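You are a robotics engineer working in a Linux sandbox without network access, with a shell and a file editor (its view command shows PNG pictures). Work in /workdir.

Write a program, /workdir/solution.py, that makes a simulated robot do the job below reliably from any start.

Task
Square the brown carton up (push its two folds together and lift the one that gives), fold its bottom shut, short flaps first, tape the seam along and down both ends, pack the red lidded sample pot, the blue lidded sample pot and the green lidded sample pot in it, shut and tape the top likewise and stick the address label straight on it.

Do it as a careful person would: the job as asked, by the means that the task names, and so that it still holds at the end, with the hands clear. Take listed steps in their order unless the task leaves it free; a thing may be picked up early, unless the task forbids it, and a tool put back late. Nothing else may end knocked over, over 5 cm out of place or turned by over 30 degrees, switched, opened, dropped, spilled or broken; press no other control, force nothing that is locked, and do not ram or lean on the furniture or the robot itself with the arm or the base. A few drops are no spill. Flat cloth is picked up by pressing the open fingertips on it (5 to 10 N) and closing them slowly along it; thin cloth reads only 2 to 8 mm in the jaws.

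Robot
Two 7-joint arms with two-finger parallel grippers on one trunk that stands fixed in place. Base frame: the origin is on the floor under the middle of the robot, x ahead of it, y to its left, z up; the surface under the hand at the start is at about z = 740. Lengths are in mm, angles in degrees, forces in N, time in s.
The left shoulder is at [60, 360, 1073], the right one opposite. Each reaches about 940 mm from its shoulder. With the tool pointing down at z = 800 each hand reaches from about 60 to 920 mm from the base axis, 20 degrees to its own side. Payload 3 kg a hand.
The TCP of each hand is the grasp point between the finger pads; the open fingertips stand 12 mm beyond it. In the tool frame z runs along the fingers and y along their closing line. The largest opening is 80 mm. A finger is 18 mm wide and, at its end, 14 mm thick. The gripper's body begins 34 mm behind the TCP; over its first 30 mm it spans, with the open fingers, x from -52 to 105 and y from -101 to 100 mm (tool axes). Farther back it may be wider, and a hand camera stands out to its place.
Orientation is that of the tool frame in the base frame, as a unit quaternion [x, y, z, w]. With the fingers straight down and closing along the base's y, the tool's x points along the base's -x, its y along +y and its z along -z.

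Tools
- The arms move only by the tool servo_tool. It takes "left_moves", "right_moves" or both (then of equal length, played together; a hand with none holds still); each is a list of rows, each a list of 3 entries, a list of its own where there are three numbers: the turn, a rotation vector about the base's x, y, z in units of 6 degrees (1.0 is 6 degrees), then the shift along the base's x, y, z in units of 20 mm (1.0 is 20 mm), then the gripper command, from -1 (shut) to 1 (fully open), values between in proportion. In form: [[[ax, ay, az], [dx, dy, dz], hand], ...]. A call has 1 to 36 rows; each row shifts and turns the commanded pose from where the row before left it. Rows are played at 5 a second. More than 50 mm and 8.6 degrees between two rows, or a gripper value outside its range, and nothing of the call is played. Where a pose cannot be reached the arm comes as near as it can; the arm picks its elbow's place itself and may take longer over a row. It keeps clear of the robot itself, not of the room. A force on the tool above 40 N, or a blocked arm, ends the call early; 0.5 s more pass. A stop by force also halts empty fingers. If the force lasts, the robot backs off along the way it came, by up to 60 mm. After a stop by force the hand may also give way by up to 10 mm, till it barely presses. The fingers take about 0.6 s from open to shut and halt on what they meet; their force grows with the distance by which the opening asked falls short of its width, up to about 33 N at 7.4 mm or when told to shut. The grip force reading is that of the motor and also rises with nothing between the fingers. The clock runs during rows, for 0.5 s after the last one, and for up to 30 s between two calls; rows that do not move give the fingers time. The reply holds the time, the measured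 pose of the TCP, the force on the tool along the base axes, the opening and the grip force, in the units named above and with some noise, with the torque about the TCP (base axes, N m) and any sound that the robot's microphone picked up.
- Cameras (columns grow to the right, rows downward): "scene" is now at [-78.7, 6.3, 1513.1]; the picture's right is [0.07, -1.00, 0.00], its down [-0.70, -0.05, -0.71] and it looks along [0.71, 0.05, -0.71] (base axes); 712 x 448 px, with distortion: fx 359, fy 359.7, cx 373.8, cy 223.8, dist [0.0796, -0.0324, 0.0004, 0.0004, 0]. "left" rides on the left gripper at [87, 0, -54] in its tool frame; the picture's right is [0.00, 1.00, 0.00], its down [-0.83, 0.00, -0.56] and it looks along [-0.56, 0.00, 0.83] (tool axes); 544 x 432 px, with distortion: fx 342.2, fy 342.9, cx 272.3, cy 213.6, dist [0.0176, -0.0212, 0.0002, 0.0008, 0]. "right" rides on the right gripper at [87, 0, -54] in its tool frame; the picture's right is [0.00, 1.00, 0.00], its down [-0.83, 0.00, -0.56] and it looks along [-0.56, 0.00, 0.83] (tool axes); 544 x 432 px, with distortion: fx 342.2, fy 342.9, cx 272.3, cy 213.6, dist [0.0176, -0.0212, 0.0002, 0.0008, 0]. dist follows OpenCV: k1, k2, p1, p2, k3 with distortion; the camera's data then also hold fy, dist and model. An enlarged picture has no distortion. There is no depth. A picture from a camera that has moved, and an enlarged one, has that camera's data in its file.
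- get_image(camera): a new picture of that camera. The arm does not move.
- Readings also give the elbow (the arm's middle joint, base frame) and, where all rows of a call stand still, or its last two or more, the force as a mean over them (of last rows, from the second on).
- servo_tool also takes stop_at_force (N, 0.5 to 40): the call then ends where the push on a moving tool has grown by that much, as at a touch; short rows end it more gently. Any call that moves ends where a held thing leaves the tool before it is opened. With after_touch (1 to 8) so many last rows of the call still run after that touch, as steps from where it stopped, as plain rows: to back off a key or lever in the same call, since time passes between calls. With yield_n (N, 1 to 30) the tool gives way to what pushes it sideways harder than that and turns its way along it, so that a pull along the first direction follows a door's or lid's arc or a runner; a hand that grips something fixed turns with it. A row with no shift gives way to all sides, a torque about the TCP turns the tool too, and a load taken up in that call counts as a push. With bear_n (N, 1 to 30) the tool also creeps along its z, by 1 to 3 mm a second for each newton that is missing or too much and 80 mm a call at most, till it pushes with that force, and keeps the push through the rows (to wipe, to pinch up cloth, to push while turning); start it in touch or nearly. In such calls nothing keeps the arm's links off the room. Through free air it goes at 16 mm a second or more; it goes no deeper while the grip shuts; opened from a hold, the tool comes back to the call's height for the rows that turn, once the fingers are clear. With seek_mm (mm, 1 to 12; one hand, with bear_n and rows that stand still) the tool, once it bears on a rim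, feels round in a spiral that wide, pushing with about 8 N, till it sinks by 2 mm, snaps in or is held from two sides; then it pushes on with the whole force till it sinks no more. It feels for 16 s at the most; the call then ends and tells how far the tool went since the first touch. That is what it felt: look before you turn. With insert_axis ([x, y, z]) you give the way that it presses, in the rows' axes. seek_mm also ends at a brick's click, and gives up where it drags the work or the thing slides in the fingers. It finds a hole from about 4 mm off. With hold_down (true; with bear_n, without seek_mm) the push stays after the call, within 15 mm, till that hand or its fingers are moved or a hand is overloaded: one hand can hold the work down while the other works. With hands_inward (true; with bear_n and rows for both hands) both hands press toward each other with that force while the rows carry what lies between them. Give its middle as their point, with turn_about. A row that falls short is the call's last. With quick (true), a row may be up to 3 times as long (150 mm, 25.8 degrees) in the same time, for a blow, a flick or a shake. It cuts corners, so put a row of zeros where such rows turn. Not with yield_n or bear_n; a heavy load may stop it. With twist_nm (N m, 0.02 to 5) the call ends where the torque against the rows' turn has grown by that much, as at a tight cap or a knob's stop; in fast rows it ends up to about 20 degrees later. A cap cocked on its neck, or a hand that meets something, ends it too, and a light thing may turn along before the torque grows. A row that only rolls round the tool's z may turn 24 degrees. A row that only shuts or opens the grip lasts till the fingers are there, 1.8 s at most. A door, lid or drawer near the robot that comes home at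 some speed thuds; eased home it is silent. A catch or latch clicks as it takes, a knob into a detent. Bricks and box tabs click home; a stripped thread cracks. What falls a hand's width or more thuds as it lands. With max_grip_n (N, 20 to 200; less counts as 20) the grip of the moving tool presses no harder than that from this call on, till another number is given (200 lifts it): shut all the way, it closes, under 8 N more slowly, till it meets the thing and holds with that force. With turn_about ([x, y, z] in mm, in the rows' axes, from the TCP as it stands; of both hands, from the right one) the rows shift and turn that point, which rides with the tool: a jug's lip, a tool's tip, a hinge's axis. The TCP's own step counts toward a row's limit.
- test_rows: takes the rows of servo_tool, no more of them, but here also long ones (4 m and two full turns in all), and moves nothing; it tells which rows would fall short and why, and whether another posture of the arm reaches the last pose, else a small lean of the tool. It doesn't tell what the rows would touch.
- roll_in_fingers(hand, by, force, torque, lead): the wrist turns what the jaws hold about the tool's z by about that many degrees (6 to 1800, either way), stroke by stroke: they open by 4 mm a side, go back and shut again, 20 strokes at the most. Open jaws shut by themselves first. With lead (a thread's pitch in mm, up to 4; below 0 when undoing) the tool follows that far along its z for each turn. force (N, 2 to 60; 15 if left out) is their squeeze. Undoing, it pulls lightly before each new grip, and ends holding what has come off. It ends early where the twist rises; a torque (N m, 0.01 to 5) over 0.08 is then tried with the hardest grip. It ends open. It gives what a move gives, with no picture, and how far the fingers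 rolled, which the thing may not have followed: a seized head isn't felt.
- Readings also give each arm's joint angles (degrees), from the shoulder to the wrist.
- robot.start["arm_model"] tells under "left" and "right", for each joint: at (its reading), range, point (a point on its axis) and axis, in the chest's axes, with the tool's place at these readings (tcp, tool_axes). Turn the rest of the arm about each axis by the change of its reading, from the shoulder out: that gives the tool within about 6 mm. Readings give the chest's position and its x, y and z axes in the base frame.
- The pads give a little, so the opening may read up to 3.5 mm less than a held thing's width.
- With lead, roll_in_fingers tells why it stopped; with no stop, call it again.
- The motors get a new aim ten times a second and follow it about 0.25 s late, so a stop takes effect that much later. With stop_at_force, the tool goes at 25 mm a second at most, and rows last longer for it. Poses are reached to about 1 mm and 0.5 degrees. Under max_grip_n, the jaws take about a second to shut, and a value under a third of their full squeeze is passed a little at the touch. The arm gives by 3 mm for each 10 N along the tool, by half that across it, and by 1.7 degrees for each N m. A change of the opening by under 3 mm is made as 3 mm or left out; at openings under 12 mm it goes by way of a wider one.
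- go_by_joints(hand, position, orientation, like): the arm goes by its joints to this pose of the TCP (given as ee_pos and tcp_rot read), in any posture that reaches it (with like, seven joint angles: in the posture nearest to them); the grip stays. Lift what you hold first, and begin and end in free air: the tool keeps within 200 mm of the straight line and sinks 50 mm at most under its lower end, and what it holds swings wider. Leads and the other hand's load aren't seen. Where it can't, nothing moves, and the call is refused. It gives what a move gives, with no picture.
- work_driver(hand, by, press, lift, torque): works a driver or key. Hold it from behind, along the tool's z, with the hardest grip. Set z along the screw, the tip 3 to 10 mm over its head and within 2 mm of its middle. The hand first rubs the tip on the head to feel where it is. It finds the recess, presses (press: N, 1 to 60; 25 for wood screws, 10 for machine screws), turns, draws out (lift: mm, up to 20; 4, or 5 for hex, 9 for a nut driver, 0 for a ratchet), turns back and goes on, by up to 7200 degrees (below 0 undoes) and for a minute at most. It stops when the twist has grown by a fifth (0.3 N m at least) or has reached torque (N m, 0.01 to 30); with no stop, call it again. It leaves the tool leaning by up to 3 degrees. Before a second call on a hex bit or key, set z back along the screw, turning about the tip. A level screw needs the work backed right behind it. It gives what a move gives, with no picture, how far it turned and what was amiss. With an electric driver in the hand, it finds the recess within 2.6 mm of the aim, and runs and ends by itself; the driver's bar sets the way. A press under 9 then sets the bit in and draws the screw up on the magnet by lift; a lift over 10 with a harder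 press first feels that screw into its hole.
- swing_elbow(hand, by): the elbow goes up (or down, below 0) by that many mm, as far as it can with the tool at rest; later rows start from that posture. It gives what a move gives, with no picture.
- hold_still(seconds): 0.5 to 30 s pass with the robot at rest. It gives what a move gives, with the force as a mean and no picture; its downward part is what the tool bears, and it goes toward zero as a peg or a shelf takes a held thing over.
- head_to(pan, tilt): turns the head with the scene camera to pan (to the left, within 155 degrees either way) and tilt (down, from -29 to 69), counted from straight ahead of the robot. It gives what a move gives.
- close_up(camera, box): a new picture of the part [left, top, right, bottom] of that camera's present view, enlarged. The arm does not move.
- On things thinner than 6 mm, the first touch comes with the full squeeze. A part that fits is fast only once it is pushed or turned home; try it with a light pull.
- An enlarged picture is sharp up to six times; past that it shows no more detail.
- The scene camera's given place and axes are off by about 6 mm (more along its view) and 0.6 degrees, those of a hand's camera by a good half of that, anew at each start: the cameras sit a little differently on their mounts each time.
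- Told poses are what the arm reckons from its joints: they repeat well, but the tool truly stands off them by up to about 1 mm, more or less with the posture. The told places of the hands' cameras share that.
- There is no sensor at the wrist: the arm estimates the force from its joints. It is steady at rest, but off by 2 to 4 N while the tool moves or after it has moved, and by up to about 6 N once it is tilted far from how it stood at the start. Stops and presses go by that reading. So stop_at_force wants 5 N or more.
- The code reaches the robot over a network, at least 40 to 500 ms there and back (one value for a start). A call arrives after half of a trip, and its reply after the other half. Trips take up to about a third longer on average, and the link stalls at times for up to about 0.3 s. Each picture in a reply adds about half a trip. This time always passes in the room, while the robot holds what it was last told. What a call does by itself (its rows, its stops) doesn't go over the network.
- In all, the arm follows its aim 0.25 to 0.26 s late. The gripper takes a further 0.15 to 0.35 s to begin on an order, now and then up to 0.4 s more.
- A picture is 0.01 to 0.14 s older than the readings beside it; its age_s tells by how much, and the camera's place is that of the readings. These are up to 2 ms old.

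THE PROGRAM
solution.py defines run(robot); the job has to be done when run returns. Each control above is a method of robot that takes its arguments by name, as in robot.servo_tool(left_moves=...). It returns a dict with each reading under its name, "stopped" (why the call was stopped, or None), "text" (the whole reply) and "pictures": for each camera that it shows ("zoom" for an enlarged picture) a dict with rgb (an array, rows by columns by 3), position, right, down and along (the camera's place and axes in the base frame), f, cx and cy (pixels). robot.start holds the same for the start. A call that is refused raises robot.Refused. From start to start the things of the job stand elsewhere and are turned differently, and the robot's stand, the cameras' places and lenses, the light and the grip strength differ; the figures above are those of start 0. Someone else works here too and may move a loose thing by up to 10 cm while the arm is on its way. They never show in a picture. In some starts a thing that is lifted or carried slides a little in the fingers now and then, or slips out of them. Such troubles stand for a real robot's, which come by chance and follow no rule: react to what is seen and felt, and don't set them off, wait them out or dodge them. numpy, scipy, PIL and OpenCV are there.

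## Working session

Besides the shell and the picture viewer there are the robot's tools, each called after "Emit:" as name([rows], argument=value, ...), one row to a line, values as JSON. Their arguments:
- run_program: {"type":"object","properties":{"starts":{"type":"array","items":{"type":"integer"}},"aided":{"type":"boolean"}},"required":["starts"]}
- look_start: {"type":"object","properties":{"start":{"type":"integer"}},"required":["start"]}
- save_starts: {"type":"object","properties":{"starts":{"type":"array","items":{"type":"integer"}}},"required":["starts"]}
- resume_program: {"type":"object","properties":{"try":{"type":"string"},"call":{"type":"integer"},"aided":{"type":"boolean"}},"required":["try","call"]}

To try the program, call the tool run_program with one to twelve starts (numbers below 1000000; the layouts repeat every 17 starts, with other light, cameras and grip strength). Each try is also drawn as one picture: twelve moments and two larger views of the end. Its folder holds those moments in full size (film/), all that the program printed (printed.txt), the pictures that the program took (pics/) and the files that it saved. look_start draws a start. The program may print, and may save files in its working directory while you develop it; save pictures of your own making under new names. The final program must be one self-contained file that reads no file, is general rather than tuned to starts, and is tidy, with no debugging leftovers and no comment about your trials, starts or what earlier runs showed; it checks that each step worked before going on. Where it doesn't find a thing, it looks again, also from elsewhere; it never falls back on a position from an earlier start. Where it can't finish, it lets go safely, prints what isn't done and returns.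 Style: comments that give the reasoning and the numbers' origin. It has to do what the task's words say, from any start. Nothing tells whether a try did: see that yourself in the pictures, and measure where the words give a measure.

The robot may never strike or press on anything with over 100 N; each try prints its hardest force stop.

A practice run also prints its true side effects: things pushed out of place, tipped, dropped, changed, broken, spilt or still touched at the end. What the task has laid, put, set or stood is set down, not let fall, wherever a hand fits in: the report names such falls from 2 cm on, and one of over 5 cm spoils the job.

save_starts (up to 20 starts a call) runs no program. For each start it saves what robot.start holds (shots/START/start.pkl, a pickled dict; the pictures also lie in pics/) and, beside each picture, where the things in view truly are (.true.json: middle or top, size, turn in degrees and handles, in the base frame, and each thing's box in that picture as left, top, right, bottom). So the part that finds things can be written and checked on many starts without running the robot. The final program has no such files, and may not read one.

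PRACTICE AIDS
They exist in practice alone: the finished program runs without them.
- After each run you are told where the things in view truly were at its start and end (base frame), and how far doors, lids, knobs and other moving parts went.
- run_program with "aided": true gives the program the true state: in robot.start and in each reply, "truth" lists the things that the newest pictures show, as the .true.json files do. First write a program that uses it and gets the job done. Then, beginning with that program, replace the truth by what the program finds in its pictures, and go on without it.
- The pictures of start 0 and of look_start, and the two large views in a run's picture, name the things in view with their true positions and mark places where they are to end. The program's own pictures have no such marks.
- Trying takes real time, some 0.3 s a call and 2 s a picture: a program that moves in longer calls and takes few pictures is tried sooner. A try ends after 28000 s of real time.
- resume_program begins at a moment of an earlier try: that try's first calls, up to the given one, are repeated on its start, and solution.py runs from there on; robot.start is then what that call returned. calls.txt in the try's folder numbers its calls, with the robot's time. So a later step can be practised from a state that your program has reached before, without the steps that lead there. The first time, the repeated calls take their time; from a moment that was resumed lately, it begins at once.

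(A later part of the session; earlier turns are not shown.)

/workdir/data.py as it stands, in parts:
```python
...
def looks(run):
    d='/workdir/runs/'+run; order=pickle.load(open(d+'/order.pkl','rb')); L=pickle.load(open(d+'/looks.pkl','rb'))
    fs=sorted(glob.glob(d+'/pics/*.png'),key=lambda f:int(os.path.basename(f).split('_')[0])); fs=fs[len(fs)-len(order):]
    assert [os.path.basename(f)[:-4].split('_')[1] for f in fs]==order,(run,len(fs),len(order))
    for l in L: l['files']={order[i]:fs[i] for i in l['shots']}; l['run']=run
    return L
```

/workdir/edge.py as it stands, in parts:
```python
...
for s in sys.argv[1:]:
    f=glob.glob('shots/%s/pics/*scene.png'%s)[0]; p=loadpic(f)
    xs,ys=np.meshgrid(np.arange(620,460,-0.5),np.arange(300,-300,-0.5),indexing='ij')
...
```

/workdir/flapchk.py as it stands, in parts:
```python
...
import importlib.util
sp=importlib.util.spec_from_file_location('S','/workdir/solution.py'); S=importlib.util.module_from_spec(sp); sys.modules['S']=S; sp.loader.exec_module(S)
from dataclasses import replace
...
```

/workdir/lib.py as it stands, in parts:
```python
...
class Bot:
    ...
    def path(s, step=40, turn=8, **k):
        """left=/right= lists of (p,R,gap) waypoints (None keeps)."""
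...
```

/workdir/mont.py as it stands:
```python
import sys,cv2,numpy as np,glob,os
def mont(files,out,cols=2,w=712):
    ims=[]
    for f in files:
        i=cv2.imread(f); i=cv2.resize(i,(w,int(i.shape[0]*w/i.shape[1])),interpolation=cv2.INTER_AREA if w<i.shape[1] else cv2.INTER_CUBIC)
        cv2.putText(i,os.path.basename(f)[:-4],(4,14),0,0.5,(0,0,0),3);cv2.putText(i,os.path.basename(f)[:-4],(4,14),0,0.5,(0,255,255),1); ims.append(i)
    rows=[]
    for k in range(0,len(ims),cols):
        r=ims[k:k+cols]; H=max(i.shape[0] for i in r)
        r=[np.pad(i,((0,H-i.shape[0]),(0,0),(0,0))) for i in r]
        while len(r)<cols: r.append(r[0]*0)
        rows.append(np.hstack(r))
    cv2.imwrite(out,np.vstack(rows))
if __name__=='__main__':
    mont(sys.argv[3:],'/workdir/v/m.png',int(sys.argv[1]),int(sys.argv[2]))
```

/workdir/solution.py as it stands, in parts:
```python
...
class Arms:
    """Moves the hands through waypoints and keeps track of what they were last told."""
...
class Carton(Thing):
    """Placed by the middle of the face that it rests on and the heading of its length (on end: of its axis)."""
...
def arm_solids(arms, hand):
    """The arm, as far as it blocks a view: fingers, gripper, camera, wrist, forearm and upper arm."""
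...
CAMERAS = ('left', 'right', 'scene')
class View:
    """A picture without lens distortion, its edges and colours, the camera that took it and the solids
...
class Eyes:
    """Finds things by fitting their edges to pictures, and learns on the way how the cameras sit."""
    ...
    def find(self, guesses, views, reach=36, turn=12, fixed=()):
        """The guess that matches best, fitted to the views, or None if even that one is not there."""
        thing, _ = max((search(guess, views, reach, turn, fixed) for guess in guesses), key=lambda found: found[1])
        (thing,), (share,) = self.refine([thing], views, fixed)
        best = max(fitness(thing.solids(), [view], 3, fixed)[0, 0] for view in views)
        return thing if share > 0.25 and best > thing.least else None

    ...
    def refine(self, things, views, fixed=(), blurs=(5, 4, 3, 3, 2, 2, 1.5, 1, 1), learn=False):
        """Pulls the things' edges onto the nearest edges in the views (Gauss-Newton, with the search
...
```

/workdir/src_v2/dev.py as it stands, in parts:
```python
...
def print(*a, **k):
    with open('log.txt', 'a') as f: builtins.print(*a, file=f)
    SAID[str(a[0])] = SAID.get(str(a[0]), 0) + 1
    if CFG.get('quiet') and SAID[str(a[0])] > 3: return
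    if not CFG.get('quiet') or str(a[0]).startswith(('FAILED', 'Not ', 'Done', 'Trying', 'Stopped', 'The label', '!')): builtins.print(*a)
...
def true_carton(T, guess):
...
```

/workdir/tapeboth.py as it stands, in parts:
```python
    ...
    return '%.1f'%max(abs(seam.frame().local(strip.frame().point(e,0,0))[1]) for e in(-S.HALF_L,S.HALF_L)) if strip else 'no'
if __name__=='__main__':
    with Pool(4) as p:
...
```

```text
truly, at the start (base frame, mm): brown carton middle [675.0, 62.0, 742.0], turned -95.0 degrees; red lidded sample pot middle [572.0, -240.0, 770.0], turned -89.0 degrees; brown carton inside top [625.0, 66.0, 813.0], turned -95.0 degrees; blue lidded sample pot middle [652.0, -238.0, 770.0], turned -89.0 degrees; green lidded sample pot middle [732.0, -237.0, 770.0], turned -89.0 degrees; address label middle [715.0, 286.0, 823.0], turned -66.0 degrees; brown carton left bottom flap middle [590.0, 99.0, 748.0], turned to 0.0 degrees (shut 90.0, open 0.0); brown carton front bottom flap middle [584.0, 69.0, 742.0], turned to 0.0 degrees (shut 90.0, open 0.0); brown carton left wall middle [677.0, 92.0, 748.0], turned to 2.0 degrees (shut 90.0, open 0.0); brown carton right bottom flap middle [574.0, -100.0, 744.0], turned to -0.0 degrees (shut 90.0, open 0.0); red tape gun middle [692.0, -362.0, 777.0], turned 1.0 degrees; brown carton back bottom flap middle [572.0, -70.0, 751.0], turned to 0.0 degrees (shut 90.0, open 0.0); sample board middle [698.0, -322.0, 744.0], turned -89.0 degrees; label feeder middle [745.0, 300.0, 785.0], turned -66.0 degrees; brown carton right wall middle [661.0, -108.0, 744.0], turned to 2.0 degrees (shut 90.0, open 0.0); label board middle [730.0, 293.0, 744.0], turned -66.0 degrees
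truly, at the end (base frame, mm): brown carton middle [660.0, -92.0, 797.0], turned 178.0 degrees; address label middle [657.0, 12.0, 855.0], turned -92.0 degrees; red tape gun middle [689.0, -367.0, 777.0], turned 0.0 degrees; label feeder middle [745.0, 300.0, 785.0], turned -66.0 degrees; sample board middle [698.0, -323.0, 744.0], turned -89.0 degrees; brown carton front top flap middle [661.0, -56.0, 853.0], turned to 90.2 degrees (shut 90.0, open 0.0); label board middle [730.0, 293.0, 744.0], turned -66.0 degrees; brown carton right top flap middle [592.0, -17.0, 849.0], turned to 89.9 degrees (shut 90.0, open 0.0); brown carton left top flap middle [725.0, -24.0, 849.0], turned to 89.9 degrees (shut 90.0, open 0.0); brown carton right wall middle [557.0, -17.0, 797.0], turned to 87.2 degrees (shut 90.0, open 0.0); brown carton back top flap middle [656.0, 16.0, 853.0], turned to 90.3 degrees (shut 90.0, open 0.0); brown carton back wall middle [657.0, 52.0, 797.0], turned to 92.8 degrees (shut 90.0, open 0.0)
truly, parts that move: brown carton left bottom flap turns from 90 (shut) to 0 (open) degrees: 0 at the start, 0 to 172 on the way, 89.7 at the end; brown carton front bottom flap turns from 90 (shut) to 0 (open) degrees: 0 at the start, 0 to 90.4 on the way, 90 at the end; brown carton left wall turns from 90 (shut) to 0 (open) degrees: 2 at the start, 2 to 135 on the way, 87.2 at the end; brown carton right bottom flap turns from 90 (shut) to 0 (open) degrees: -0 at the start, -0 to 172 on the way, 89.7 at the end; brown carton back bottom flap turns from 90 (shut) to 0 (open) degrees: 0 at the start, 0 to 90.4 on the way, 90 at the end; brown carton right wall turns from 90 (shut) to 0 (open) degrees: 2 at the start, 2 to 135 on the way, 87.2 at the end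; brown carton back wall turns from 90 (shut) to 0 (open) degrees: 178 at the start, 45 to 178 on the way, 92.8 at the end; brown carton right top flap turns from 90 (shut) to 0 (open) degrees: -0 at the start, -110.6 to 135.6 on the way, 89.9 at the end
The tape lies within 0 mm of the seam.
The tape lies within 0 mm of the seam.
The label lies 0 degrees off the line of the carton.
Done.

start 65: the program ran to its end; ended at 834 s after 372 calls; force stops 0; side effects: none; picture: runs/122_start65/film.png
truly, at the start (base frame, mm): brown carton middle [697.0, 70.0, 742.0], turned -97.0 degrees; red lidded sample pot middle [572.0, -253.0, 769.0], turned -90.0 degrees; brown carton inside top [648.0, 76.0, 813.0], turned -97.0 degrees; blue lidded sample pot middle [652.0, -253.0, 769.0], turned -90.0 degrees; green lidded sample pot middle [732.0, -254.0, 769.0], turned -90.0 degrees; address label middle [706.0, 328.0, 823.0], turned -80.0 degrees; red tape gun middle [690.0, -378.0, 777.0], turned 0.0 degrees; sample board middle [697.0, -339.0, 744.0], turned -90.0 degrees; brown carton left bottom flap middle [615.0, 111.0, 748.0], turned to 0.0 degrees (shut 90.0, open 0.0); label feeder middle [738.0, 334.0, 785.0], turned -80.0 degrees; brown carton front bottom flap middle [607.0, 81.0, 742.0], turned to 0.0 degrees (shut 90.0, open 0.0); brown carton right bottom flap middle [589.0, -88.0, 744.0], turned to -0.0 degrees (shut 90.0, open 0.0); label board middle [723.0, 331.0, 744.0], turned -80.0 degrees; brown carton left wall middle [701.0, 100.0, 748.0], turned to 2.0 degrees (shut 90.0, open 0.0); brown carton back bottom flap middle [589.0, -58.0, 751.0], turned to 0.0 degrees (shut 90.0, open 0.0); brown carton right wall middle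 [676.0, -99.0, 744.0], turned to 2.0 degrees (shut 90.0, open 0.0)
truly, at the end (base frame, mm): brown carton middle [662.0, -107.0, 797.0], turned 179.0 degrees; address label middle [659.0, -6.0, 855.0], turned -91.0 degrees; red tape gun middle [684.0, -380.0, 777.0], turned -1.0 degrees; label feeder middle [740.0, 334.0, 785.0], turned -80.0 degrees; brown carton front top flap middle [663.0, -71.0, 853.0], turned to 90.2 degrees (shut 90.0, open 0.0); sample board middle [696.0, -339.0, 744.0], turned -90.0 degrees; label board middle [724.0, 331.0, 744.0], turned -80.0 degrees; brown carton right top flap middle [594.0, -33.0, 849.0], turned to 89.9 degrees (shut 90.0, open 0.0); brown carton left top flap middle [726.0, -38.0, 849.0], turned to 89.9 degrees (shut 90.0, open 0.0); brown carton right wall middle [558.0, -34.0, 797.0], turned to 87.2 degrees (shut 90.0, open 0.0); brown carton back top flap middle [657.0, 1.0, 853.0], turned to 90.3 degrees (shut 90.0, open 0.0); brown carton right bottom flap middle [594.0, -33.0, 745.0], turned to 89.7 degrees (shut 90.0, open 0.0)
truly, parts that move: brown carton left bottom flap turns from 90 (shut) to 0 (open) degrees: 0 at the start, 0 to 172 on the way, 89.7 at the end; brown carton front bottom flap turns from 90 (shut) to 0 (open) degrees: 0 at the start, -0.2 to 90.4 on the way, 90 at the end; brown carton right bottom flap turns from 90 (shut) to 0 (open) degrees: -0 at the start, -0 to 172 on the way, 89.7 at the end; brown carton left wall turns from 90 (shut) to 0 (open) degrees: 2 at the start, 2 to 135 on the way, 87.2 at the end; brown carton back bottom flap turns from 90 (shut) to 0 (open) degrees: 0 at the start, 0 to 90.4 on the way, 90 at the end; brown carton right wall turns from 90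 (shut) to 0 (open) degrees: 2 at the start, 2 to 135 on the way, 87.2 at the end; brown carton back wall turns from 90 (shut) to 0 (open) degrees: 178 at the start, 45 to 178 on the way, 92.8 at the end; brown carton right top flap turns from 90 (shut) to 0 (open) degrees: -0 at the start, -108.7 to 136.4 on the way, 89.9 at the end
The tape lies within 0 mm of the seam.
The tape lies within 0 mm of the seam.
The label lies 0 degrees off the line of the carton.
Done.

start 66: the program ran to its end; ended at 922 s after 372 calls; force stops 0; side effects: none; picture: runs/122_start66/film.png
truly, at the start (base frame, mm): brown carton middle [735.0, 50.0, 742.0], turned -86.0 degrees; red lidded sample pot middle [574.0, -250.0, 770.0], turned -85.0 degrees; brown carton inside top [686.0, 46.0, 813.0], turned -86.0 degrees; blue lidded sample pot middle [654.0, -243.0, 770.0], turned -85.0 degrees; green lidded sample pot middle [734.0, -236.0, 770.0], turned -85.0 degrees; address label middle [646.0, 283.0, 823.0], turned -94.0 degrees; red tape gun middle [703.0, -364.0, 777.0], turned 5.0 degrees; brown carton right bottom flap middle [660.0, -126.0, 744.0], turned to -0.0 degrees (shut 90.0, open 0.0); sample board middle [706.0, -324.0, 744.0], turned -85.0 degrees; brown carton back bottom flap middle [654.0, -96.0, 751.0], turned to 0.0 degrees (shut 90.0, open 0.0); label feeder middle [679.0, 281.0, 785.0], turned -94.0 degrees; brown carton left bottom flap middle [646.0, 73.0, 748.0], turned to 0.0 degrees (shut 90.0, open 0.0); brown carton right wall middle [748.0, -120.0, 744.0], turned to 2.0 degrees (shut 90.0, open 0.0); brown carton front bottom flap middle [644.0, 43.0, 742.0], turned to 0.0 degrees (shut 90.0, open 0.0); brown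 carton back wall middle [745.0, -90.0, 751.0], turned to 178.0 degrees (shut 90.0, open 0.0); label board middle [663.0, 282.0, 744.0], turned -94.0 degrees
truly, at the end (base frame, mm): brown carton middle [660.0, -100.0, 797.0], turned 179.0 degrees; address label middle [655.0, 0.0, 855.0], turned -92.0 degrees; label feeder middle [679.0, 281.0, 785.0], turned -94.0 degrees; red tape gun middle [702.0, -363.0, 777.0], turned 5.0 degrees; brown carton front top flap middle [661.0, -65.0, 853.0], turned to 90.2 degrees (shut 90.0, open 0.0); label board middle [663.0, 282.0, 744.0], turned -94.0 degrees; sample board middle [706.0, -324.0, 744.0], turned -85.0 degrees; brown carton right top flap middle [592.0, -26.0, 849.0], turned to 89.9 degrees (shut 90.0, open 0.0); brown carton left top flap middle [724.0, -31.0, 849.0], turned to 89.9 degrees (shut 90.0, open 0.0); brown carton right wall middle [556.0, -26.0, 797.0], turned to 87.2 degrees (shut 90.0, open 0.0); brown carton back top flap middle [656.0, 8.0, 853.0], turned to 90.2 degrees (shut 90.0, open 0.0); brown carton back wall middle [656.0, 43.0, 797.0], turned to 92.8 degrees (shut 90.0, open 0.0)
truly, parts that move: brown carton right bottom flap turns from 90 (shut) to 0 (open) degrees: -0 at the start, -0 to 172 on the way, 89.7 at the end; brown carton back bottom flap turns from 90 (shut) to 0 (open) degrees: 0 at the start, 0 to 90.4 on the way, 90 at the end; brown carton left bottom flap turns from 90 (shut) to 0 (open) degrees: 0 at the start, 0 to 172 on the way, 89.7 at the end; brown carton right wall turns from 90 (shut) to 0 (open) degrees: 2 at the start, 2 to 135 on the way, 87.2 at the end; brown carton front bottom flap turns from 90 (shut) to 0 (open) degrees: 0 at the start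, -0.1 to 90.4 on the way, 90 at the end; brown carton back wall turns from 90 (shut) to 0 (open) degrees: 178 at the start, 45 to 178 on the way, 92.8 at the end; brown carton left wall turns from 90 (shut) to 0 (open) degrees: 2 at the start, 2 to 135 on the way, 87.2 at the end; brown carton left top flap turns from 90 (shut) to 0 (open) degrees: 0 at the start, -105.1 to 135.1 on the way, 89.9 at the end
The tape lies within 1 mm of the seam.
The tape lies within 1 mm of the seam.
The label lies 0 degrees off the line of the carton.
Done.

start 67: the program ran to its end; ended at 813 s after 374 calls; force stops 0; side effects: none; picture: runs/122_start67/film.png
truly, at the start (base frame, mm): brown carton middle [692.0, 73.0, 742.0], turned -87.0 degrees; red lidded sample pot middle [574.0, -241.0, 770.0], turned -90.0 degrees; brown carton inside top [643.0, 70.0, 813.0], turned -87.0 degrees; blue lidded sample pot middle [654.0, -241.0, 770.0], turned -90.0 degrees; green lidded sample pot middle [734.0, -240.0, 770.0], turned -90.0 degrees; address label middle [684.0, 306.0, 823.0], turned -100.0 degrees; label feeder middle [717.0, 300.0, 785.0], turned -100.0 degrees; brown carton left bottom flap middle [604.0, 99.0, 748.0], turned to 0.0 degrees (shut 90.0, open 0.0); brown carton back bottom flap middle [608.0, -71.0, 751.0], turned to 0.0 degrees (shut 90.0, open 0.0); brown carton front bottom flap middle [601.0, 68.0, 742.0], turned to 0.0 degrees (shut 90.0, open 0.0); label board middle [701.0, 303.0, 744.0], turned -100.0 degrees; brown carton left wall middle [691.0, 103.0, 748.0], turned to 2.0 degrees (shut 90.0, open 0.0); red tape gun middle [693.0, -365.0, 777.0], turned 0.0 degrees; brown carton back wall middle [699.0, -67.0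, 751.0], turned to 178.0 degrees (shut 90.0, open 0.0); sample board middle [700.0, -325.0, 744.0], turned -90.0 degrees; brown carton left top flap middle [778.0, 107.0, 748.0], turned to 0.0 degrees (shut 90.0, open 0.0)
truly, at the end (base frame, mm): brown carton middle [660.0, -92.0, 797.0], turned 178.0 degrees; address label middle [658.0, 7.0, 855.0], turned -92.0 degrees; red tape gun middle [688.0, -363.0, 777.0], turned 0.0 degrees; label feeder middle [717.0, 300.0, 785.0], turned -100.0 degrees; sample board middle [700.0, -326.0, 744.0], turned -90.0 degrees; brown carton front top flap middle [661.0, -56.0, 853.0], turned to 90.2 degrees (shut 90.0, open 0.0); label board middle [701.0, 303.0, 744.0], turned -100.0 degrees; brown carton right top flap middle [592.0, -16.0, 849.0], turned to 89.9 degrees (shut 90.0, open 0.0); brown carton left top flap middle [724.0, -23.0, 849.0], turned to 89.9 degrees (shut 90.0, open 0.0); brown carton right wall middle [556.0, -17.0, 797.0], turned to 87.2 degrees (shut 90.0, open 0.0); brown carton back top flap middle [656.0, 16.0, 853.0], turned to 90.2 degrees (shut 90.0, open 0.0); brown carton back wall middle [657.0, 52.0, 797.0], turned to 92.8 degrees (shut 90.0, open 0.0)
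truly, parts that move: brown carton left bottom flap turns from 90 (shut) to 0 (open) degrees: 0 at the start, 0 to 172 on the way, 89.7 at the end; brown carton back bottom flap turns from 90 (shut) to 0 (open) degrees: 0 at the start, 0 to 90.4 on the way, 90 at the end; brown carton front bottom flap turns from 90 (shut) to 0 (open) degrees: 0 at the start, -0.2 to 90.4 on the way, 90 at the end; brown carton left wall turns from 90 (shut) to 0 (open) degrees: 2 at the start, 2 to 135 on the way, 87.2 at the end; brown carton back wall turns from 90 (shut) to 0 (open) degrees: 178 at the start, 45 to 178 on the way, 92.8 at the end; brown carton left top flap turns from 90 (shut) to 0 (open) degrees: 0 at the start, -105.9 to 132.2 on the way, 89.9 at the end; brown carton right bottom flap turns from 90 (shut) to 0 (open) degrees: -0 at the start, -0 to 172 on the way, 89.7 at the end; brown carton right wall turns from 90 (shut) to 0 (open) degrees: 2 at the start, 2 to 135 on the way, 87.2 at the end
The tape lies within 1 mm of the seam.
The tape lies within 1 mm of the seam.
The label lies 0 degrees off the line of the carton.
Done.

start 72: the program ran to its end; ended at 861 s after 370 calls; force stops 0; side effects: none; picture: runs/122_start72/film.png
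truly, at the start (base frame, mm): brown carton middle [710.0, 177.0, 742.0], turned -90.0 degrees; red lidded sample pot middle [577.0, -132.0, 770.0], turned -89.0 degrees; brown carton inside top [660.0, 176.0, 813.0], turned -90.0 degrees; blue lidded sample pot middle [657.0, -130.0, 770.0], turned -89.0 degrees; green lidded sample pot middle [737.0, -129.0, 770.0], turned -89.0 degrees; address label middle [690.0, 437.0, 823.0], turned -89.0 degrees; red tape gun middle [698.0, -254.0, 777.0], turned 1.0 degrees; sample board middle [704.0, -214.0, 744.0], turned -89.0 degrees; brown carton right bottom flap middle [623.0, 6.0, 744.0], turned to -0.0 degrees (shut 90.0, open 0.0); brown carton back bottom flap middle [619.0, 36.0, 751.0], turned to 0.0 degrees (shut 90.0, open 0.0); brown carton left bottom flap middle [622.0, 206.0, 748.0], turned to 0.0 degrees (shut 90.0, open 0.0); brown carton right wall middle [711.0, 6.0, 744.0], turned to 2.0 degrees (shut 90.0, open 0.0); brown carton front bottom flap middle [619.0, 176.0, 742.0], turned to 0.0 degrees (shut 90.0, open 0.0); brown carton back wall middle [711.0, 37.0, 751.0], turned to 178.0 degrees (shut 90.0, open 0.0); label feeder middle [723.0, 438.0, 785.0], turned -89.0 degrees; brown carton left wall middle [710.0, 207.0, 748.0], turned to 2.0 degrees (shut 90.0, open 0.0)
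truly, at the end (base frame, mm): brown carton middle [646.0, 26.0, 797.0], turned 167.0 degrees; address label middle [661.0, 126.0, 855.0], turned -103.0 degrees; label feeder middle [723.0, 437.0, 785.0], turned -89.0 degrees; brown carton back top flap middle [664.0, 133.0, 853.0], turned to 90.2 degrees (shut 90.0, open 0.0); red tape gun middle [695.0, -251.0, 777.0], turned 1.0 degrees; brown carton right top flap middle [595.0, 113.0, 849.0], turned to 89.9 degrees (shut 90.0, open 0.0); label board middle [707.0, 437.0, 744.0], turned -89.0 degrees; brown carton back wall middle [672.0, 167.0, 797.0], turned to 92.8 degrees (shut 90.0, open 0.0); brown carton right wall middle [560.0, 120.0, 797.0], turned to 87.2 degrees (shut 90.0, open 0.0); sample board middle [704.0, -215.0, 744.0], turned -89.0 degrees; brown carton front top flap middle [654.0, 61.0, 853.0], turned to 90.2 degrees (shut 90.0, open 0.0); brown carton left top flap middle [723.0, 80.0, 849.0], turned to 89.9 degrees (shut 90.0, open 0.0); brown carton right bottom flap middle [595.0, 113.0, 745.0], turned to 89.7 degrees (shut 90.0, open 0.0)
truly, parts that move: brown carton right bottom flap turns from 90 (shut) to 0 (open) degrees: -0 at the start, -0 to 172 on the way, 89.7 at the end; brown carton back bottom flap turns from 90 (shut) to 0 (open) degrees: 0 at the start, 0 to 90.4 on the way, 90 at the end; brown carton left bottom flap turns from 90 (shut) to 0 (open) degrees: 0 at the start, 0 to 172 on the way, 89.7 at the end; brown carton right wall turns from 90 (shut) to 0 (open) degrees: 2 at the start, 2 to 135 on the way, 87.2 at the end; brown carton front bottom flap turns from 90 (shut) to 0 (open) degrees: 0 at the start, -0.1 to 90.4 on the way, 90 at the end; brown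 carton back wall turns from 90 (shut) to 0 (open) degrees: 178 at the start, 45 to 178 on the way, 92.8 at the end; brown carton left wall turns from 90 (shut) to 0 (open) degrees: 2 at the start, 2 to 135 on the way, 87.2 at the end; brown carton left top flap turns from 90 (shut) to 0 (open) degrees: 0 at the start, -107.3 to 137.4 on the way, 89.9 at the end
The tape lies within 1 mm of the seam.
The tape lies within 0 mm of the seam.
The label lies 0 degrees off the line of the carton.
Done.

start 75: the program ran to its end; ended at 899 s after 371 calls; force stops 0; side effects: none; picture: runs/122_start75/film.png
truly, at the start (base frame, mm): brown carton middle [726.0, 122.0, 742.0], turned -110.0 degrees; red lidded sample pot middle [592.0, -167.0, 770.0], turned -96.0 degrees; brown carton inside top [680.0, 138.0, 813.0], turned -110.0 degrees; blue lidded sample pot middle [672.0, -175.0, 770.0], turned -96.0 degrees; green lidded sample pot middle [751.0, -182.0, 770.0], turned -96.0 degrees; address label middle [698.0, 365.0, 823.0], turned -72.0 degrees; brown carton left bottom flap middle [654.0, 180.0, 748.0], turned to 0.0 degrees (shut 90.0, open 0.0); brown carton front bottom flap middle [640.0, 152.0, 742.0], turned to 0.0 degrees (shut 90.0, open 0.0); brown carton right bottom flap middle [587.0, -9.0, 744.0], turned to -0.0 degrees (shut 90.0, open 0.0); red tape gun middle [698.0, -302.0, 777.0], turned -5.0 degrees; sample board middle [708.0, -263.0, 744.0], turned -96.0 degrees; brown carton right wall middle [669.0, -39.0, 744.0], turned to 2.0 degrees (shut 90.0, open 0.0); brown carton back bottom flap middle [593.0, 21.0, 751.0], turned to 0.0 degrees (shut 90.0, open 0.0); label feeder middle [729.0, 375.0, 785.0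], turned -72.0 degrees; brown carton back wall middle [680.0, -10.0, 751.0], turned to 178.0 degrees (shut 90.0, open 0.0); brown carton left wall middle [736.0, 150.0, 748.0], turned to 2.0 degrees (shut 90.0, open 0.0)
truly, at the end (base frame, mm): brown carton middle [651.0, -14.0, 797.0], turned 170.0 degrees; address label middle [660.0, 88.0, 855.0], turned -100.0 degrees; label feeder middle [730.0, 375.0, 785.0], turned -72.0 degrees; red tape gun middle [695.0, -300.0, 777.0], turned -5.0 degrees; label board middle [714.0, 370.0, 744.0], turned -72.0 degrees; sample board middle [708.0, -264.0, 744.0], turned -96.0 degrees; brown carton back top flap middle [663.0, 94.0, 853.0], turned to 90.2 degrees (shut 90.0, open 0.0); brown carton right top flap middle [595.0, 71.0, 849.0], turned to 89.9 degrees (shut 90.0, open 0.0); brown carton back wall middle [670.0, 129.0, 797.0], turned to 92.8 degrees (shut 90.0, open 0.0); brown carton right wall middle [560.0, 76.0, 797.0], turned to 87.2 degrees (shut 90.0, open 0.0); brown carton front top flap middle [657.0, 22.0, 853.0], turned to 90.2 degrees (shut 90.0, open 0.0); brown carton left top flap middle [725.0, 45.0, 849.0], turned to 89.9 degrees (shut 90.0, open 0.0)
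truly, parts that move: brown carton left bottom flap turns from 90 (shut) to 0 (open) degrees: 0 at the start, 0 to 172 on the way, 89.7 at the end; brown carton front bottom flap turns from 90 (shut) to 0 (open) degrees: 0 at the start, -0.2 to 90.4 on the way, 90 at the end; brown carton right bottom flap turns from 90 (shut) to 0 (open) degrees: -0 at the start, -0 to 172 on the way, 89.7 at the end; brown carton right wall turns from 90 (shut) to 0 (open) degrees: 2 at the start, 2 to 135 on the way, 87.2 at the end; brown carton back bottom flap turns from 90 (shut) to 0 (open) degrees: 0 at the start, 0 to 90.4 on the way, 90 at the end; brown carton back wall turns from 90 (shut) to 0 (open) degrees: 178 at the start, 45 to 178 on the way, 92.8 at the end; brown carton left wall turns from 90 (shut) to 0 (open) degrees: 2 at the start, 2 to 135 on the way, 87.2 at the end; brown carton right top flap turns from 90 (shut) to 0 (open) degrees: -0 at the start, -111.2 to 137 on the way, 89.9 at the end
The tape lies within 1 mm of the seam.
The tape lies within 0 mm of the seam.
The label lies 0 degrees off the line of the carton.
Done.
```

```bash
cd /workdir; ls runs/122_start62/pics/*.png | sed 's/.*\///; s/.png//' | tr '\n' ' ' | cut -c420-; python3 - <<'E'
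import glob,os
from mont import mont
P=sorted(glob.glob('runs/122_start62/pics/*zoom.png'))
P=[p for p in P if int(os.path.basename(p)[:3])>=140 and not 200<int(os.path.basename(p)[:3])<300]
print(len(P)); mont(P[:20],'v/m.png',5,340)
E
```

```text
oom 185_left 186_right 187_zoom 188_left 189_right 190_zoom 199_left 200_right 201_zoom 210_left 211_right 212_zoom 227_left 228_right 229_zoom 233_right 235_right 247_right 249_right 261_right 263_right 275_left 276_right 277_zoom 278_left 279_right 291_left 292_right 293_zoom 302_right 303_zoom 305_right 311_left 312_zoom 314_left 322_right 323_zoom 325_right 328_right 330_right 336_zoom 353_left 354_right 355_zoom 363_left 364_zoom 366_left 373_right 374_zoom 376_right 381_right 383_right 389_zoom 406_left 407_right 408_zoom 415_left 416_zoom 418_left 426_right 427_zoom 429_right 432_right 434_right 440_zoom 
16
```

View /workdir/v/m.png

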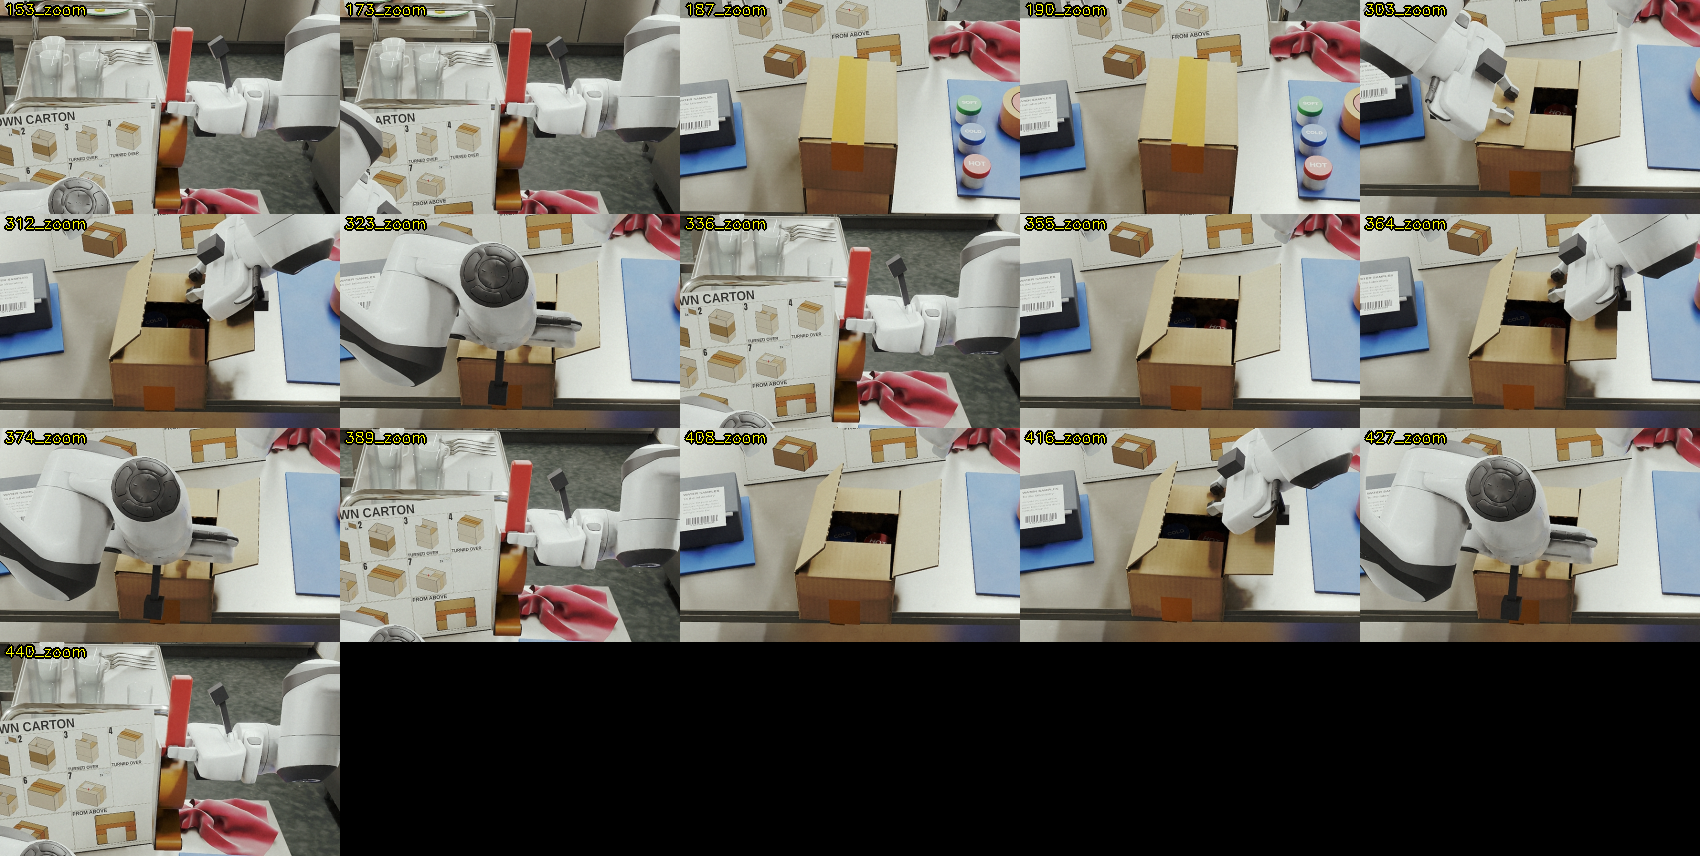

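```bash
cd /workdir && cp solution.py solution_v3.py; grep -n "LOOKS" src/dev.py | cut -c1-420; grep -n "def look\|wrap(Job, 'look')" -A9 src/dev.py | cut -c1-330 | head -24; ls runs/*/looks.pkl | wc -l; ls runs/1[01]*/looks.pkl | sed 's/runs\///; s/\/looks.pkl//' | tr '\n' ' '; grep -n "def shows" -B3 -A26 solution.py; nproc
```

```text
109:GUN = [0]; LOOKS = []; STAGE = ['']; JOB = [None]
118:    if not (who[-1] in ('look', 'survey') and LOOKS and LOOKS[-1]['n'] >= r.n - 1 and LOOKS[-1]['who'] == who): r.T = {}
120:    LOOKS.append(dict(kind=k.pop('kind', who[-1]), who=who, n=r.n, stage=STAGE[0], read={k: v for k, v in s.arms.read.items() if k not in ('pictures', 'truth', 'arm_model')}, shots=r.shots, T=copy.deepcopy(r.T), mounts=s.mounts.copy(), known=s.known.copy(), carton=JOB[0].carton and JOB[0].carton.__dict__, expected=JOB[0].expected and JOB[0].expected.__dict__))
121:    pickle.dump(LOOKS, open('looks.pkl', 'wb')); return v
145:    a = job.arms; job.eyes.take(['right']); LOOKS[-1]['kind'] = kind
141:@wrap(Job, 'look')
142-def _(old, s, *a, **k):
143-    o = old(s, *a, **k); t = show(o); print('!  look' if '<<<' in t else '   look', caller()[-1], t, 'q %.2f' % s.eyes.shares[0]); return o
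144-def snap(job, kind):
145-    a = job.arms; job.eyes.take(['right']); LOOKS[-1]['kind'] = kind
146-    T = a.robot.T; R, p = a.attitude('right'), a.place('right')
147-    if kind.startswith('gun') and 'red tape gun' in T:
148-        g = T['red tape gun']; h, c = R.T @ (vec(*g['handles'][0]) - p), R.T @ (vec(*g['centre']) - p); d = h - c; yaw = -np.degrees(np.arctan2(d[2], d[0])); t = h - rot(Y, yaw) @ vec(GUN_GRIP, 0, -2); v = vec(t[0], t[2], yaw)
149-        ch = abs(v - GUN[0]).max() if kind != 'gun lifted' else abs(v).max() - 1; GUN[0] = v
150-        print('!   slid' if ch > 2.2 or abs(h[1]) > 3 else '   ', kind, v, 'y %.0f' % h[1], a.gap('right'), 'FL', a.force('left'), T.get('brown carton', {}).get('centre'))
122
100_start18 100_start20 100_start21 100_start23 100_start25 100_start26 101_start18 101_start27 101_start28 101_start29 101_start30 101_start31 102_start18 103_start18 104_start30 105_start30 107_start30 108_start18 110_start18 110_start27 110_start29 110_start30 110_start32 110_start33 115_start29 116_start30 117_start32 117_start34 117_start35 117_start36 117_start39 117_start41 118_start18 118_start29 118_start30 118_start36 118_start37 118_start38 119_start38 551-        u, v = pixels[..., 0], pixels[..., 1]
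552-        return (u > 5) & (v > 5) & (u < self.size[0] - 6) & (v < self.size[1] - 6)
553-
554:    def shows(self, points, solids):
555-        shown = self.inside(self.project(points))
556-        shown[shown] = ~hidden(points[shown], self.eye, solids + self.blocks)
557-        return shown
558-
559-    def edge_map(self, blur):
560-        """For each direction, how much nearer a pixel is to such an edge than its surroundings are."""
561-        if self._distances is None:
562-            xx, xy, yy = cv2.split(self.slopes)
563-            angle, contrast = np.arctan2(2 * xy, xx - yy) / 2, np.sqrt(xx + yy) / self.grain * 20
564-            dx, dy = (np.int16(contrast * part) for part in (np.cos(angle), np.sin(angle)))
565-            edges = cv2.Canny(dx, dy, 40, 70, L2gradient=True) > 0
566-            self._distances = [
567-                cv2.distanceTransform(np.uint8(~edges | (abs(nearest(np.degrees(angle), way, 180) - way) > 20)),
568-                                      cv2.DIST_L2, 3) for way in np.arange(self.BINS) * 180 / self.BINS]
569-        if blur not in self._maps:
570-            near = [np.exp(-0.5 * (np.minimum(distance, 5 * blur) / blur) ** 2) for distance in self._distances]
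571-            self._maps[blur] = np.array([m - 0.7 * cv2.blur(m, (8 * blur + 9,) * 2) for m in near], np.float16)
572-        return self._maps[blur]
573-
574-    def colour_map(self, colour):
575-        """From 0 to 1, how much each pixel has that colour."""
576-        if colour not in self._maps:
577-            light, a, b = cv2.split(self.lab)
578-            chroma = np.hypot(a, b)
579-            if colour == 'white':
580-                match = np.clip((light - 50) / 15, 0, 1) * np.clip((16 - chroma) / 6, 0, 1)
2
```

```bash
cd /workdir && python3 - <<'E'
import pickle
L=pickle.load(open('runs/117_start34/looks.pkl','rb'))
for l in L:
    if l['who'][-1]=='look': print(l['who'][-2],l['n'],len(l['shots']),[k[13:] for k in l['T'] if 'flap' in k].__len__(),end=' | ')
l=[l for l in L if 'hold_seam' in l['who']][-1]
print(); print(type(l['shots']),[(s if not isinstance(s,(tuple,list)) else [type(x).__name__ if not isinstance(x,(str,int)) else x for x in s]) for s in l['shots']] if not isinstance(l['shots'],dict) else l['shots'].keys()); print(l['expected'])
E
grep -n "def show" -A14 src/dev.py | cut -c1-420; grep -n "def true_carton\|def truth" -A14 src/dev.py | cut -c1-300 | head -30; sed -n 115,119p src/dev.py | cut -c1-300;  grep -n "shots" src/dev.py | cut -c1-300 | head -4
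```

```text
slide_flat 27 3 8 | push_folds 40 3 7 | overfold 57 3 7 | stand_up 68 3 7 | fold_bottom_ends 77 3 7 | turn_lengthwise 88 3 7 | hold_seam 96 2 7 | hold_seam 98 1 7 | hold_seam 106 2 7 | hold_seam 108 1 7 | seal 150 3 7 | turn_over 160 3 7 | turn_over 170 3 7 | splay 184 3 7 | pack 232 3 7 | fold_top_ends 248 3 7 | shut_in_turn 256 2 7 | shut_in_turn 258 1 7 | hold_seam 265 2 8 | hold_seam 267 1 8 | hold_seam 275 2 7 | hold_seam 277 1 7 | seal 320 3 6 | press_label 352 3 6 | push_back 364 3 6 | 
<class 'list'> [83]
{'x': np.float64(605.6735735565122), 'y': np.float64(-18.24275666790733), 'yaw': np.float64(-2.6869319060242063), 'rests_on': 'bottom', 'shear': np.float64(93.07678546928035), 'far': 90.0, 'near': 90.0, 'left': 90.0, 'right': 90.0}
100:def show(t):
101-    if t is None: return 'None'
102-    names = ('x', 'y', 'yaw') + ((('shear',) + (FLAPS if t.rests_on in CREASE_Z else ())) if isinstance(t, Carton) else ())
103-    s = '%s %s' % (getattr(t, 'rests_on', getattr(t, 'name', 'held')), np.array([getattr(t, n) for n in names]))
104-    u = true_of(t, JOB[0].arms.robot.T)
105-    if u:
106-        e = np.array([getattr(t, n) - getattr(u, n) for n in names]); s += ' err %s' % e
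107-        if abs(e[:4]).max() > 6 or abs(e).max() > 12: s += ' <<<'
108-    return ' '.join(s.split())
109-GUN = [0]; LOOKS = []; STAGE = ['']; JOB = [None]
110-def wrap(cls, name):
111-    def deco(f):
112-        old = getattr(cls, name); setattr(cls, name, lambda s, *a, **k: f(old, s, *a, **k))
113-    return deco
114-def caller(): return [x.name for x in traceback.extract_stack() if x.name not in ('<lambda>', '_', 'caller', 'take')][-3:]
65:def true_carton(T, guess):
66-    c = T['brown carton']
67-    if guess.rests_on == 'side':
68-        w = T.get('left wall') or T.get('right wall')
69-        yaw = c['yaw']
70-        if 'left wall' in T and 'right wall' in T:
71-            d = vec(*T['right wall']['centre']) - T['left wall']['centre']; yaw = np.degrees(np.arctan2(d[1], d[0]))
72-        return Carton(c['centre'][0], c['centre'][1], yaw, 'side', w['now'] if w else 180 - T['back wall']['now'])
73-    def pairs(a, b):
74-        out = [(vec(*T[a + ' %s flap' % e]['pivot']), vec(*T[b + ' %s flap' % e]['pivot'])) for e in ('top', 'bottom') if a + ' %s flap' % e in T and b + ' %s flap' % e in T]
75-        wa = 'brown carton' if a == 'front' else a + ' wall'
76-        if wa in T and b + ' wall' in T: out.append((vec(*T[wa]['centre']), vec(*T[b + ' wall']['centre'])))
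77-        return np.array(out).reshape(-1, 2, 3)
78-    L, W = pairs('left', 'right'), pairs('front', 'back')
79-    if guess.rests_on == 'end':
@wrap(Eyes, 'take')
def _(old, s, *a, **k):
    r = s.arms.robot; r.shots = []; who = caller()
    if not (who[-1] in ('look', 'survey') and LOOKS and LOOKS[-1]['n'] >= r.n - 1 and LOOKS[-1]['who'] == who): r.T = {}
    v = old(s, *a, **k)
16:        s.r, s.n, s.start, s.T, s.shots, s.Refused = robot, n, robot.start, {}, [], robot.Refused; s.last = robot.start
54:            for cam in r.get('pictures') or {}: s.shots.append(len(ORDER)); ORDER.append(cam); pickle.dump(ORDER, open('order.pkl', 'wb'))
58:                if CFG.get('shots') and name == 'servo_tool' and CFG.get('l0', 0) <= where[1] <= CFG.get('l1', 1e9):
59:                    c = JOB[0].eyes.scene.project(JOB[0].top_frame().point(CFG.get('sx', -110), 0, -10)); w = CFG['shots']
```

```bash
cd /workdir && cut -c1-330 lk.py | head -30; sed -n 79,99p src/dev.py | cut -c1-260
```

```text
import pickle,numpy as np
exec(open('src/a_base.py').read())
np.set_printoptions(precision=0,suppress=True,linewidth=200)
AM=pickle.load(open('shots/0/start.pkl','rb'))['arm_model']; CH=vec(0,0,1073.2)
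def fk(h,q):
    m=AM[h]; R=np.eye(3); t=np.zeros(3); P=[];W=[]
    for i in range(7):
        p=np.array(m['point'][i]); w=unit(m['axis'][i]); P.append(R@p+t+CH); W.append(R@w)
        Ri=rot(w,q[i]-m['at'][i]); t=t+R@(p-Ri@p); R=R@Ri
    return R@np.array(m['tcp'])+t+CH, R@np.array(m['tool_axes']).T, np.array(P), np.array(W)
lo,hi=np.array(AM['left']['range']).T
def ik(h,pose,q,like=None,it=60):
    q=np.array(q,float)
    for k in range(it):
        pp,RR,P,W=fk(h,q); e=np.r_[(pose.p-pp)/300,np.radians(turn_of(pose.R@RR.T))]
        J=np.vstack([np.cross(W,pp-P).T/300,W.T]); Ji=J.T@np.linalg.inv(J@J.T+1e-5*np.eye(6))
        g=np.radians(like-q)*.5 if like is not None and k<it-8 else np.zeros(7)
        dq=Ji@e+(np.eye(7)-Ji@J)@g; m=np.abs(dq).max(); q=q+np.degrees(dq)*min(1,.2/max(m,1e-9))
        if m<1e-4: break
    pp,RR,P,_=fk(h,q)
    return q,np.linalg.norm(pose.p-pp),P[3]
def pinch(frame,x,y,z,pitch,cam=1): return frame.tips((x-37,y,z),rot(Y,pitch-90)@down(cam*Y),0)
LAY=[(678,265,11),(689,310,7),(712,337,-11),(633,302,3),(690,437,1),(649,270,17),(723,316,-38),(698,365,18),(691,291,35),(684,302,2),(757,294,-7),(675,279,12),(728,318,-21),(715,286,24),(706,328,10),(646,283,-4),(684,306,-10)]
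def family(pose):
    """all elbow angles, wrist branch j6>0"""
    out=[]; q=vec(0,10,0,130,0,50,0)
    for j1,j2,j3 in ((-85,75,75),(-70,45,65),(-45,25,40),(0,15,0),(45,25,-40),(70,45,-65),(85,75,-75),(90,95,-90)):
        best=None
        for j5 in (-130,0,130):
            like=vec(j1,j2,j3,130,j5,40,0)
    if guess.rests_on == 'end':
        m = (vec(*c['centre']) + T['back wall']['centre']) / 2 if 'back wall' in T else (vec(*T['left wall']['centre']) + T['right wall']['centre']) / 2
        ax = [T[k]['axis'] for k in T if k.startswith(('left ', 'right ')) and 'flap' in k][0]
        return Carton(m[0], m[1], nearest(np.degrees(np.arctan2(ax[1], ax[0])) - 90, 0, 180), 'end', **ALL_SHUT)
    m = np.concatenate([L, W]).mean((0, 1))
    ang = lambda d: np.degrees(np.arctan2(d[1], d[0]))
    yaw = nearest(ang((L[:, 1] - L[:, 0]).mean(0)), guess.yaw, 180) if len(L) else guess.yaw
    shear = nearest(ang((W[:, 1] - W[:, 0]).mean(0)) - yaw, 90, 180) if len(W) else guess.shear
    fl = [getattr(guess, n) for n in FLAPS]; R = rot(Z, yaw)
    for k, t in T.items():
        if 'flap' in k and t['pivot'][2] > 830:
            d = R.T @ (vec(*t['pivot']) - m)
            fl[(0 if d[0] > 0 else 1) if abs(d[0]) > abs(d[1]) else (2 if d[1] > 0 else 3)] = t['now']
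    return Carton(m[0], m[1], yaw, guess.rests_on, shear, *fl)
def true_of(t, T):
    try:
        if isinstance(t, Carton): return true_carton(T, t)
        if isinstance(t, Gun): g = T['red tape gun']; return Gun(*g['handles'][0][:2], g['yaw'])
        if isinstance(t, Pot): return replace(t, x=T[t.colour + ' lidded sample pot']['centre'][0], y=T[t.colour + ' lidded sample pot']['centre'][1])
        if isinstance(t, (Label, Feeder)): l = T['address label']; return replace(t, x=l['centre'][0], y=l['centre'][1], yaw=nearest(l['yaw'] + 90, t.yaw, 180))
    except Exception: return None
```

```bash
cd /workdir && cat > fdata.py <<'E'
import sys,json,glob,os,pickle,cv2,re,numpy as np
import importlib.util
sp=importlib.util.spec_from_file_location('S','/workdir/solution.py'); S=importlib.util.module_from_spec(sp); sys.modules['S']=S; sp.loader.exec_module(S)
from dataclasses import replace
dev=open('src/dev.py').read(); exec(dev[dev.index('def true_carton'):dev.index('def true_of')],S.__dict__)
def index(runs):
    out=[]
    for d in runs:
        try: L=pickle.load(open(d+'/looks.pkl','rb')); O=pickle.load(open(d+'/order.pkl','rb'))
        except Exception: continue
        F=[f for f in sorted(glob.glob(d+'/pics/*.png')) if '/000_' not in f]
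        if len(F)!=len(O): continue
        cur=None
        for l in L:
            if l['who'][-1]!='look' or not l['expected'] or l['expected']['rests_on'] not in S.CREASE_Z: cur=None; continue
            sh=[(F[i],l['read']) for i in l['shots'] if not F[i].endswith('scene.png')]
            if any('zoom' in f for f,_ in sh) or cur is None: cur=dict(run=d[5:],who=l['who'][-2],n=l['n'],shots=[],mounts=l['mounts'],expected=l['expected']); out.append(cur)
            cur['shots']+=sh; cur['T']=l['T']
    ok=[]
    for c in out:
        try: c['true']=S.true_carton(c['T'],S.Carton(**c['expected'])).__dict__; del c['T']; ok.append(c)
        except Exception: pass
    return ok
def views(c):
    V=[]
    for f,read in c['shots']:
        cam=f[:-4].split('_')[-1].replace('zoom','scene'); d=json.load(open(f[:-4]+'.json')); d['rgb']=cv2.imread(f)[...,::-1]
        blocks=[]
        if read:
            a=S.Arms.__new__(S.Arms); a.read=read; blocks=[s for h in S.SIDE if h!=cam for s in S.arm_solids(a,h)]
        V.append(S.View(cam,d,c['mounts'][S.CAMERAS.index(cam)],blocks))
    return V
if __name__=='__main__':
    D=index(sorted(glob.glob('runs/1[01]*_start*'))); 
    for n,t in((355,(88,85,39,-63)),(408,(88,85,39,-63))):
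        c=dict(run='122_start62',who='attempt',n=n,mounts=np.zeros((3,6)),shots=[(f'runs/122_start62/pics/{n-2+k}_{x}.png',None) for k,x in enumerate(('left','right','zoom'))])
        e=S.Eyes(None); c['mounts']=e.mounts; V=views(c); k=e.find([S.Carton(600,25,-7,'bottom',92.7,*t)],V); (k,),_=e.refine([k],V,learn=True); print(k)
        c['true']=k.__dict__; c['expected']=replace(k,**S.ALL_SHUT).__dict__; D.append(c)
    pickle.dump(D,open('fdata.pkl','wb'))
    from collections import Counter; print(len(D),Counter(c['who'] for c in D))
E
python3 fdata.py 2>&1 | sed 's/np.float64//g' | cut -c1-400
```

```text
Carton(x=(598.4810812102124), y=(13.279865688534295), yaw=(-5.605008456063092), rests_on='bottom', shear=(92.95426874497754), far=(81.57612571113302), near=(87.71132352651075), left=(40.19099023666622), right=(-62.71390211552595))
Carton(x=(597.529507383971), y=(20.299091196221905), yaw=(-6.445776817908609), rests_on='bottom', shear=(92.98780481639386), far=(81.57345132250325), near=(87.82765022476478), left=(39.93890753236787), right=(-63.658925429730964))
478 Counter({'hold_seam': 144, 'seal': 49, 'stand_up': 30, 'fold_bottom_ends': 30, 'turn_lengthwise': 30, 'turn_over': 26, 'splay': 26, 'pack': 26, 'fold_top_ends': 26, 'shut_in_turn': 26, 'push_back': 23, 'press_label': 22, 'attempt': 20})
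```

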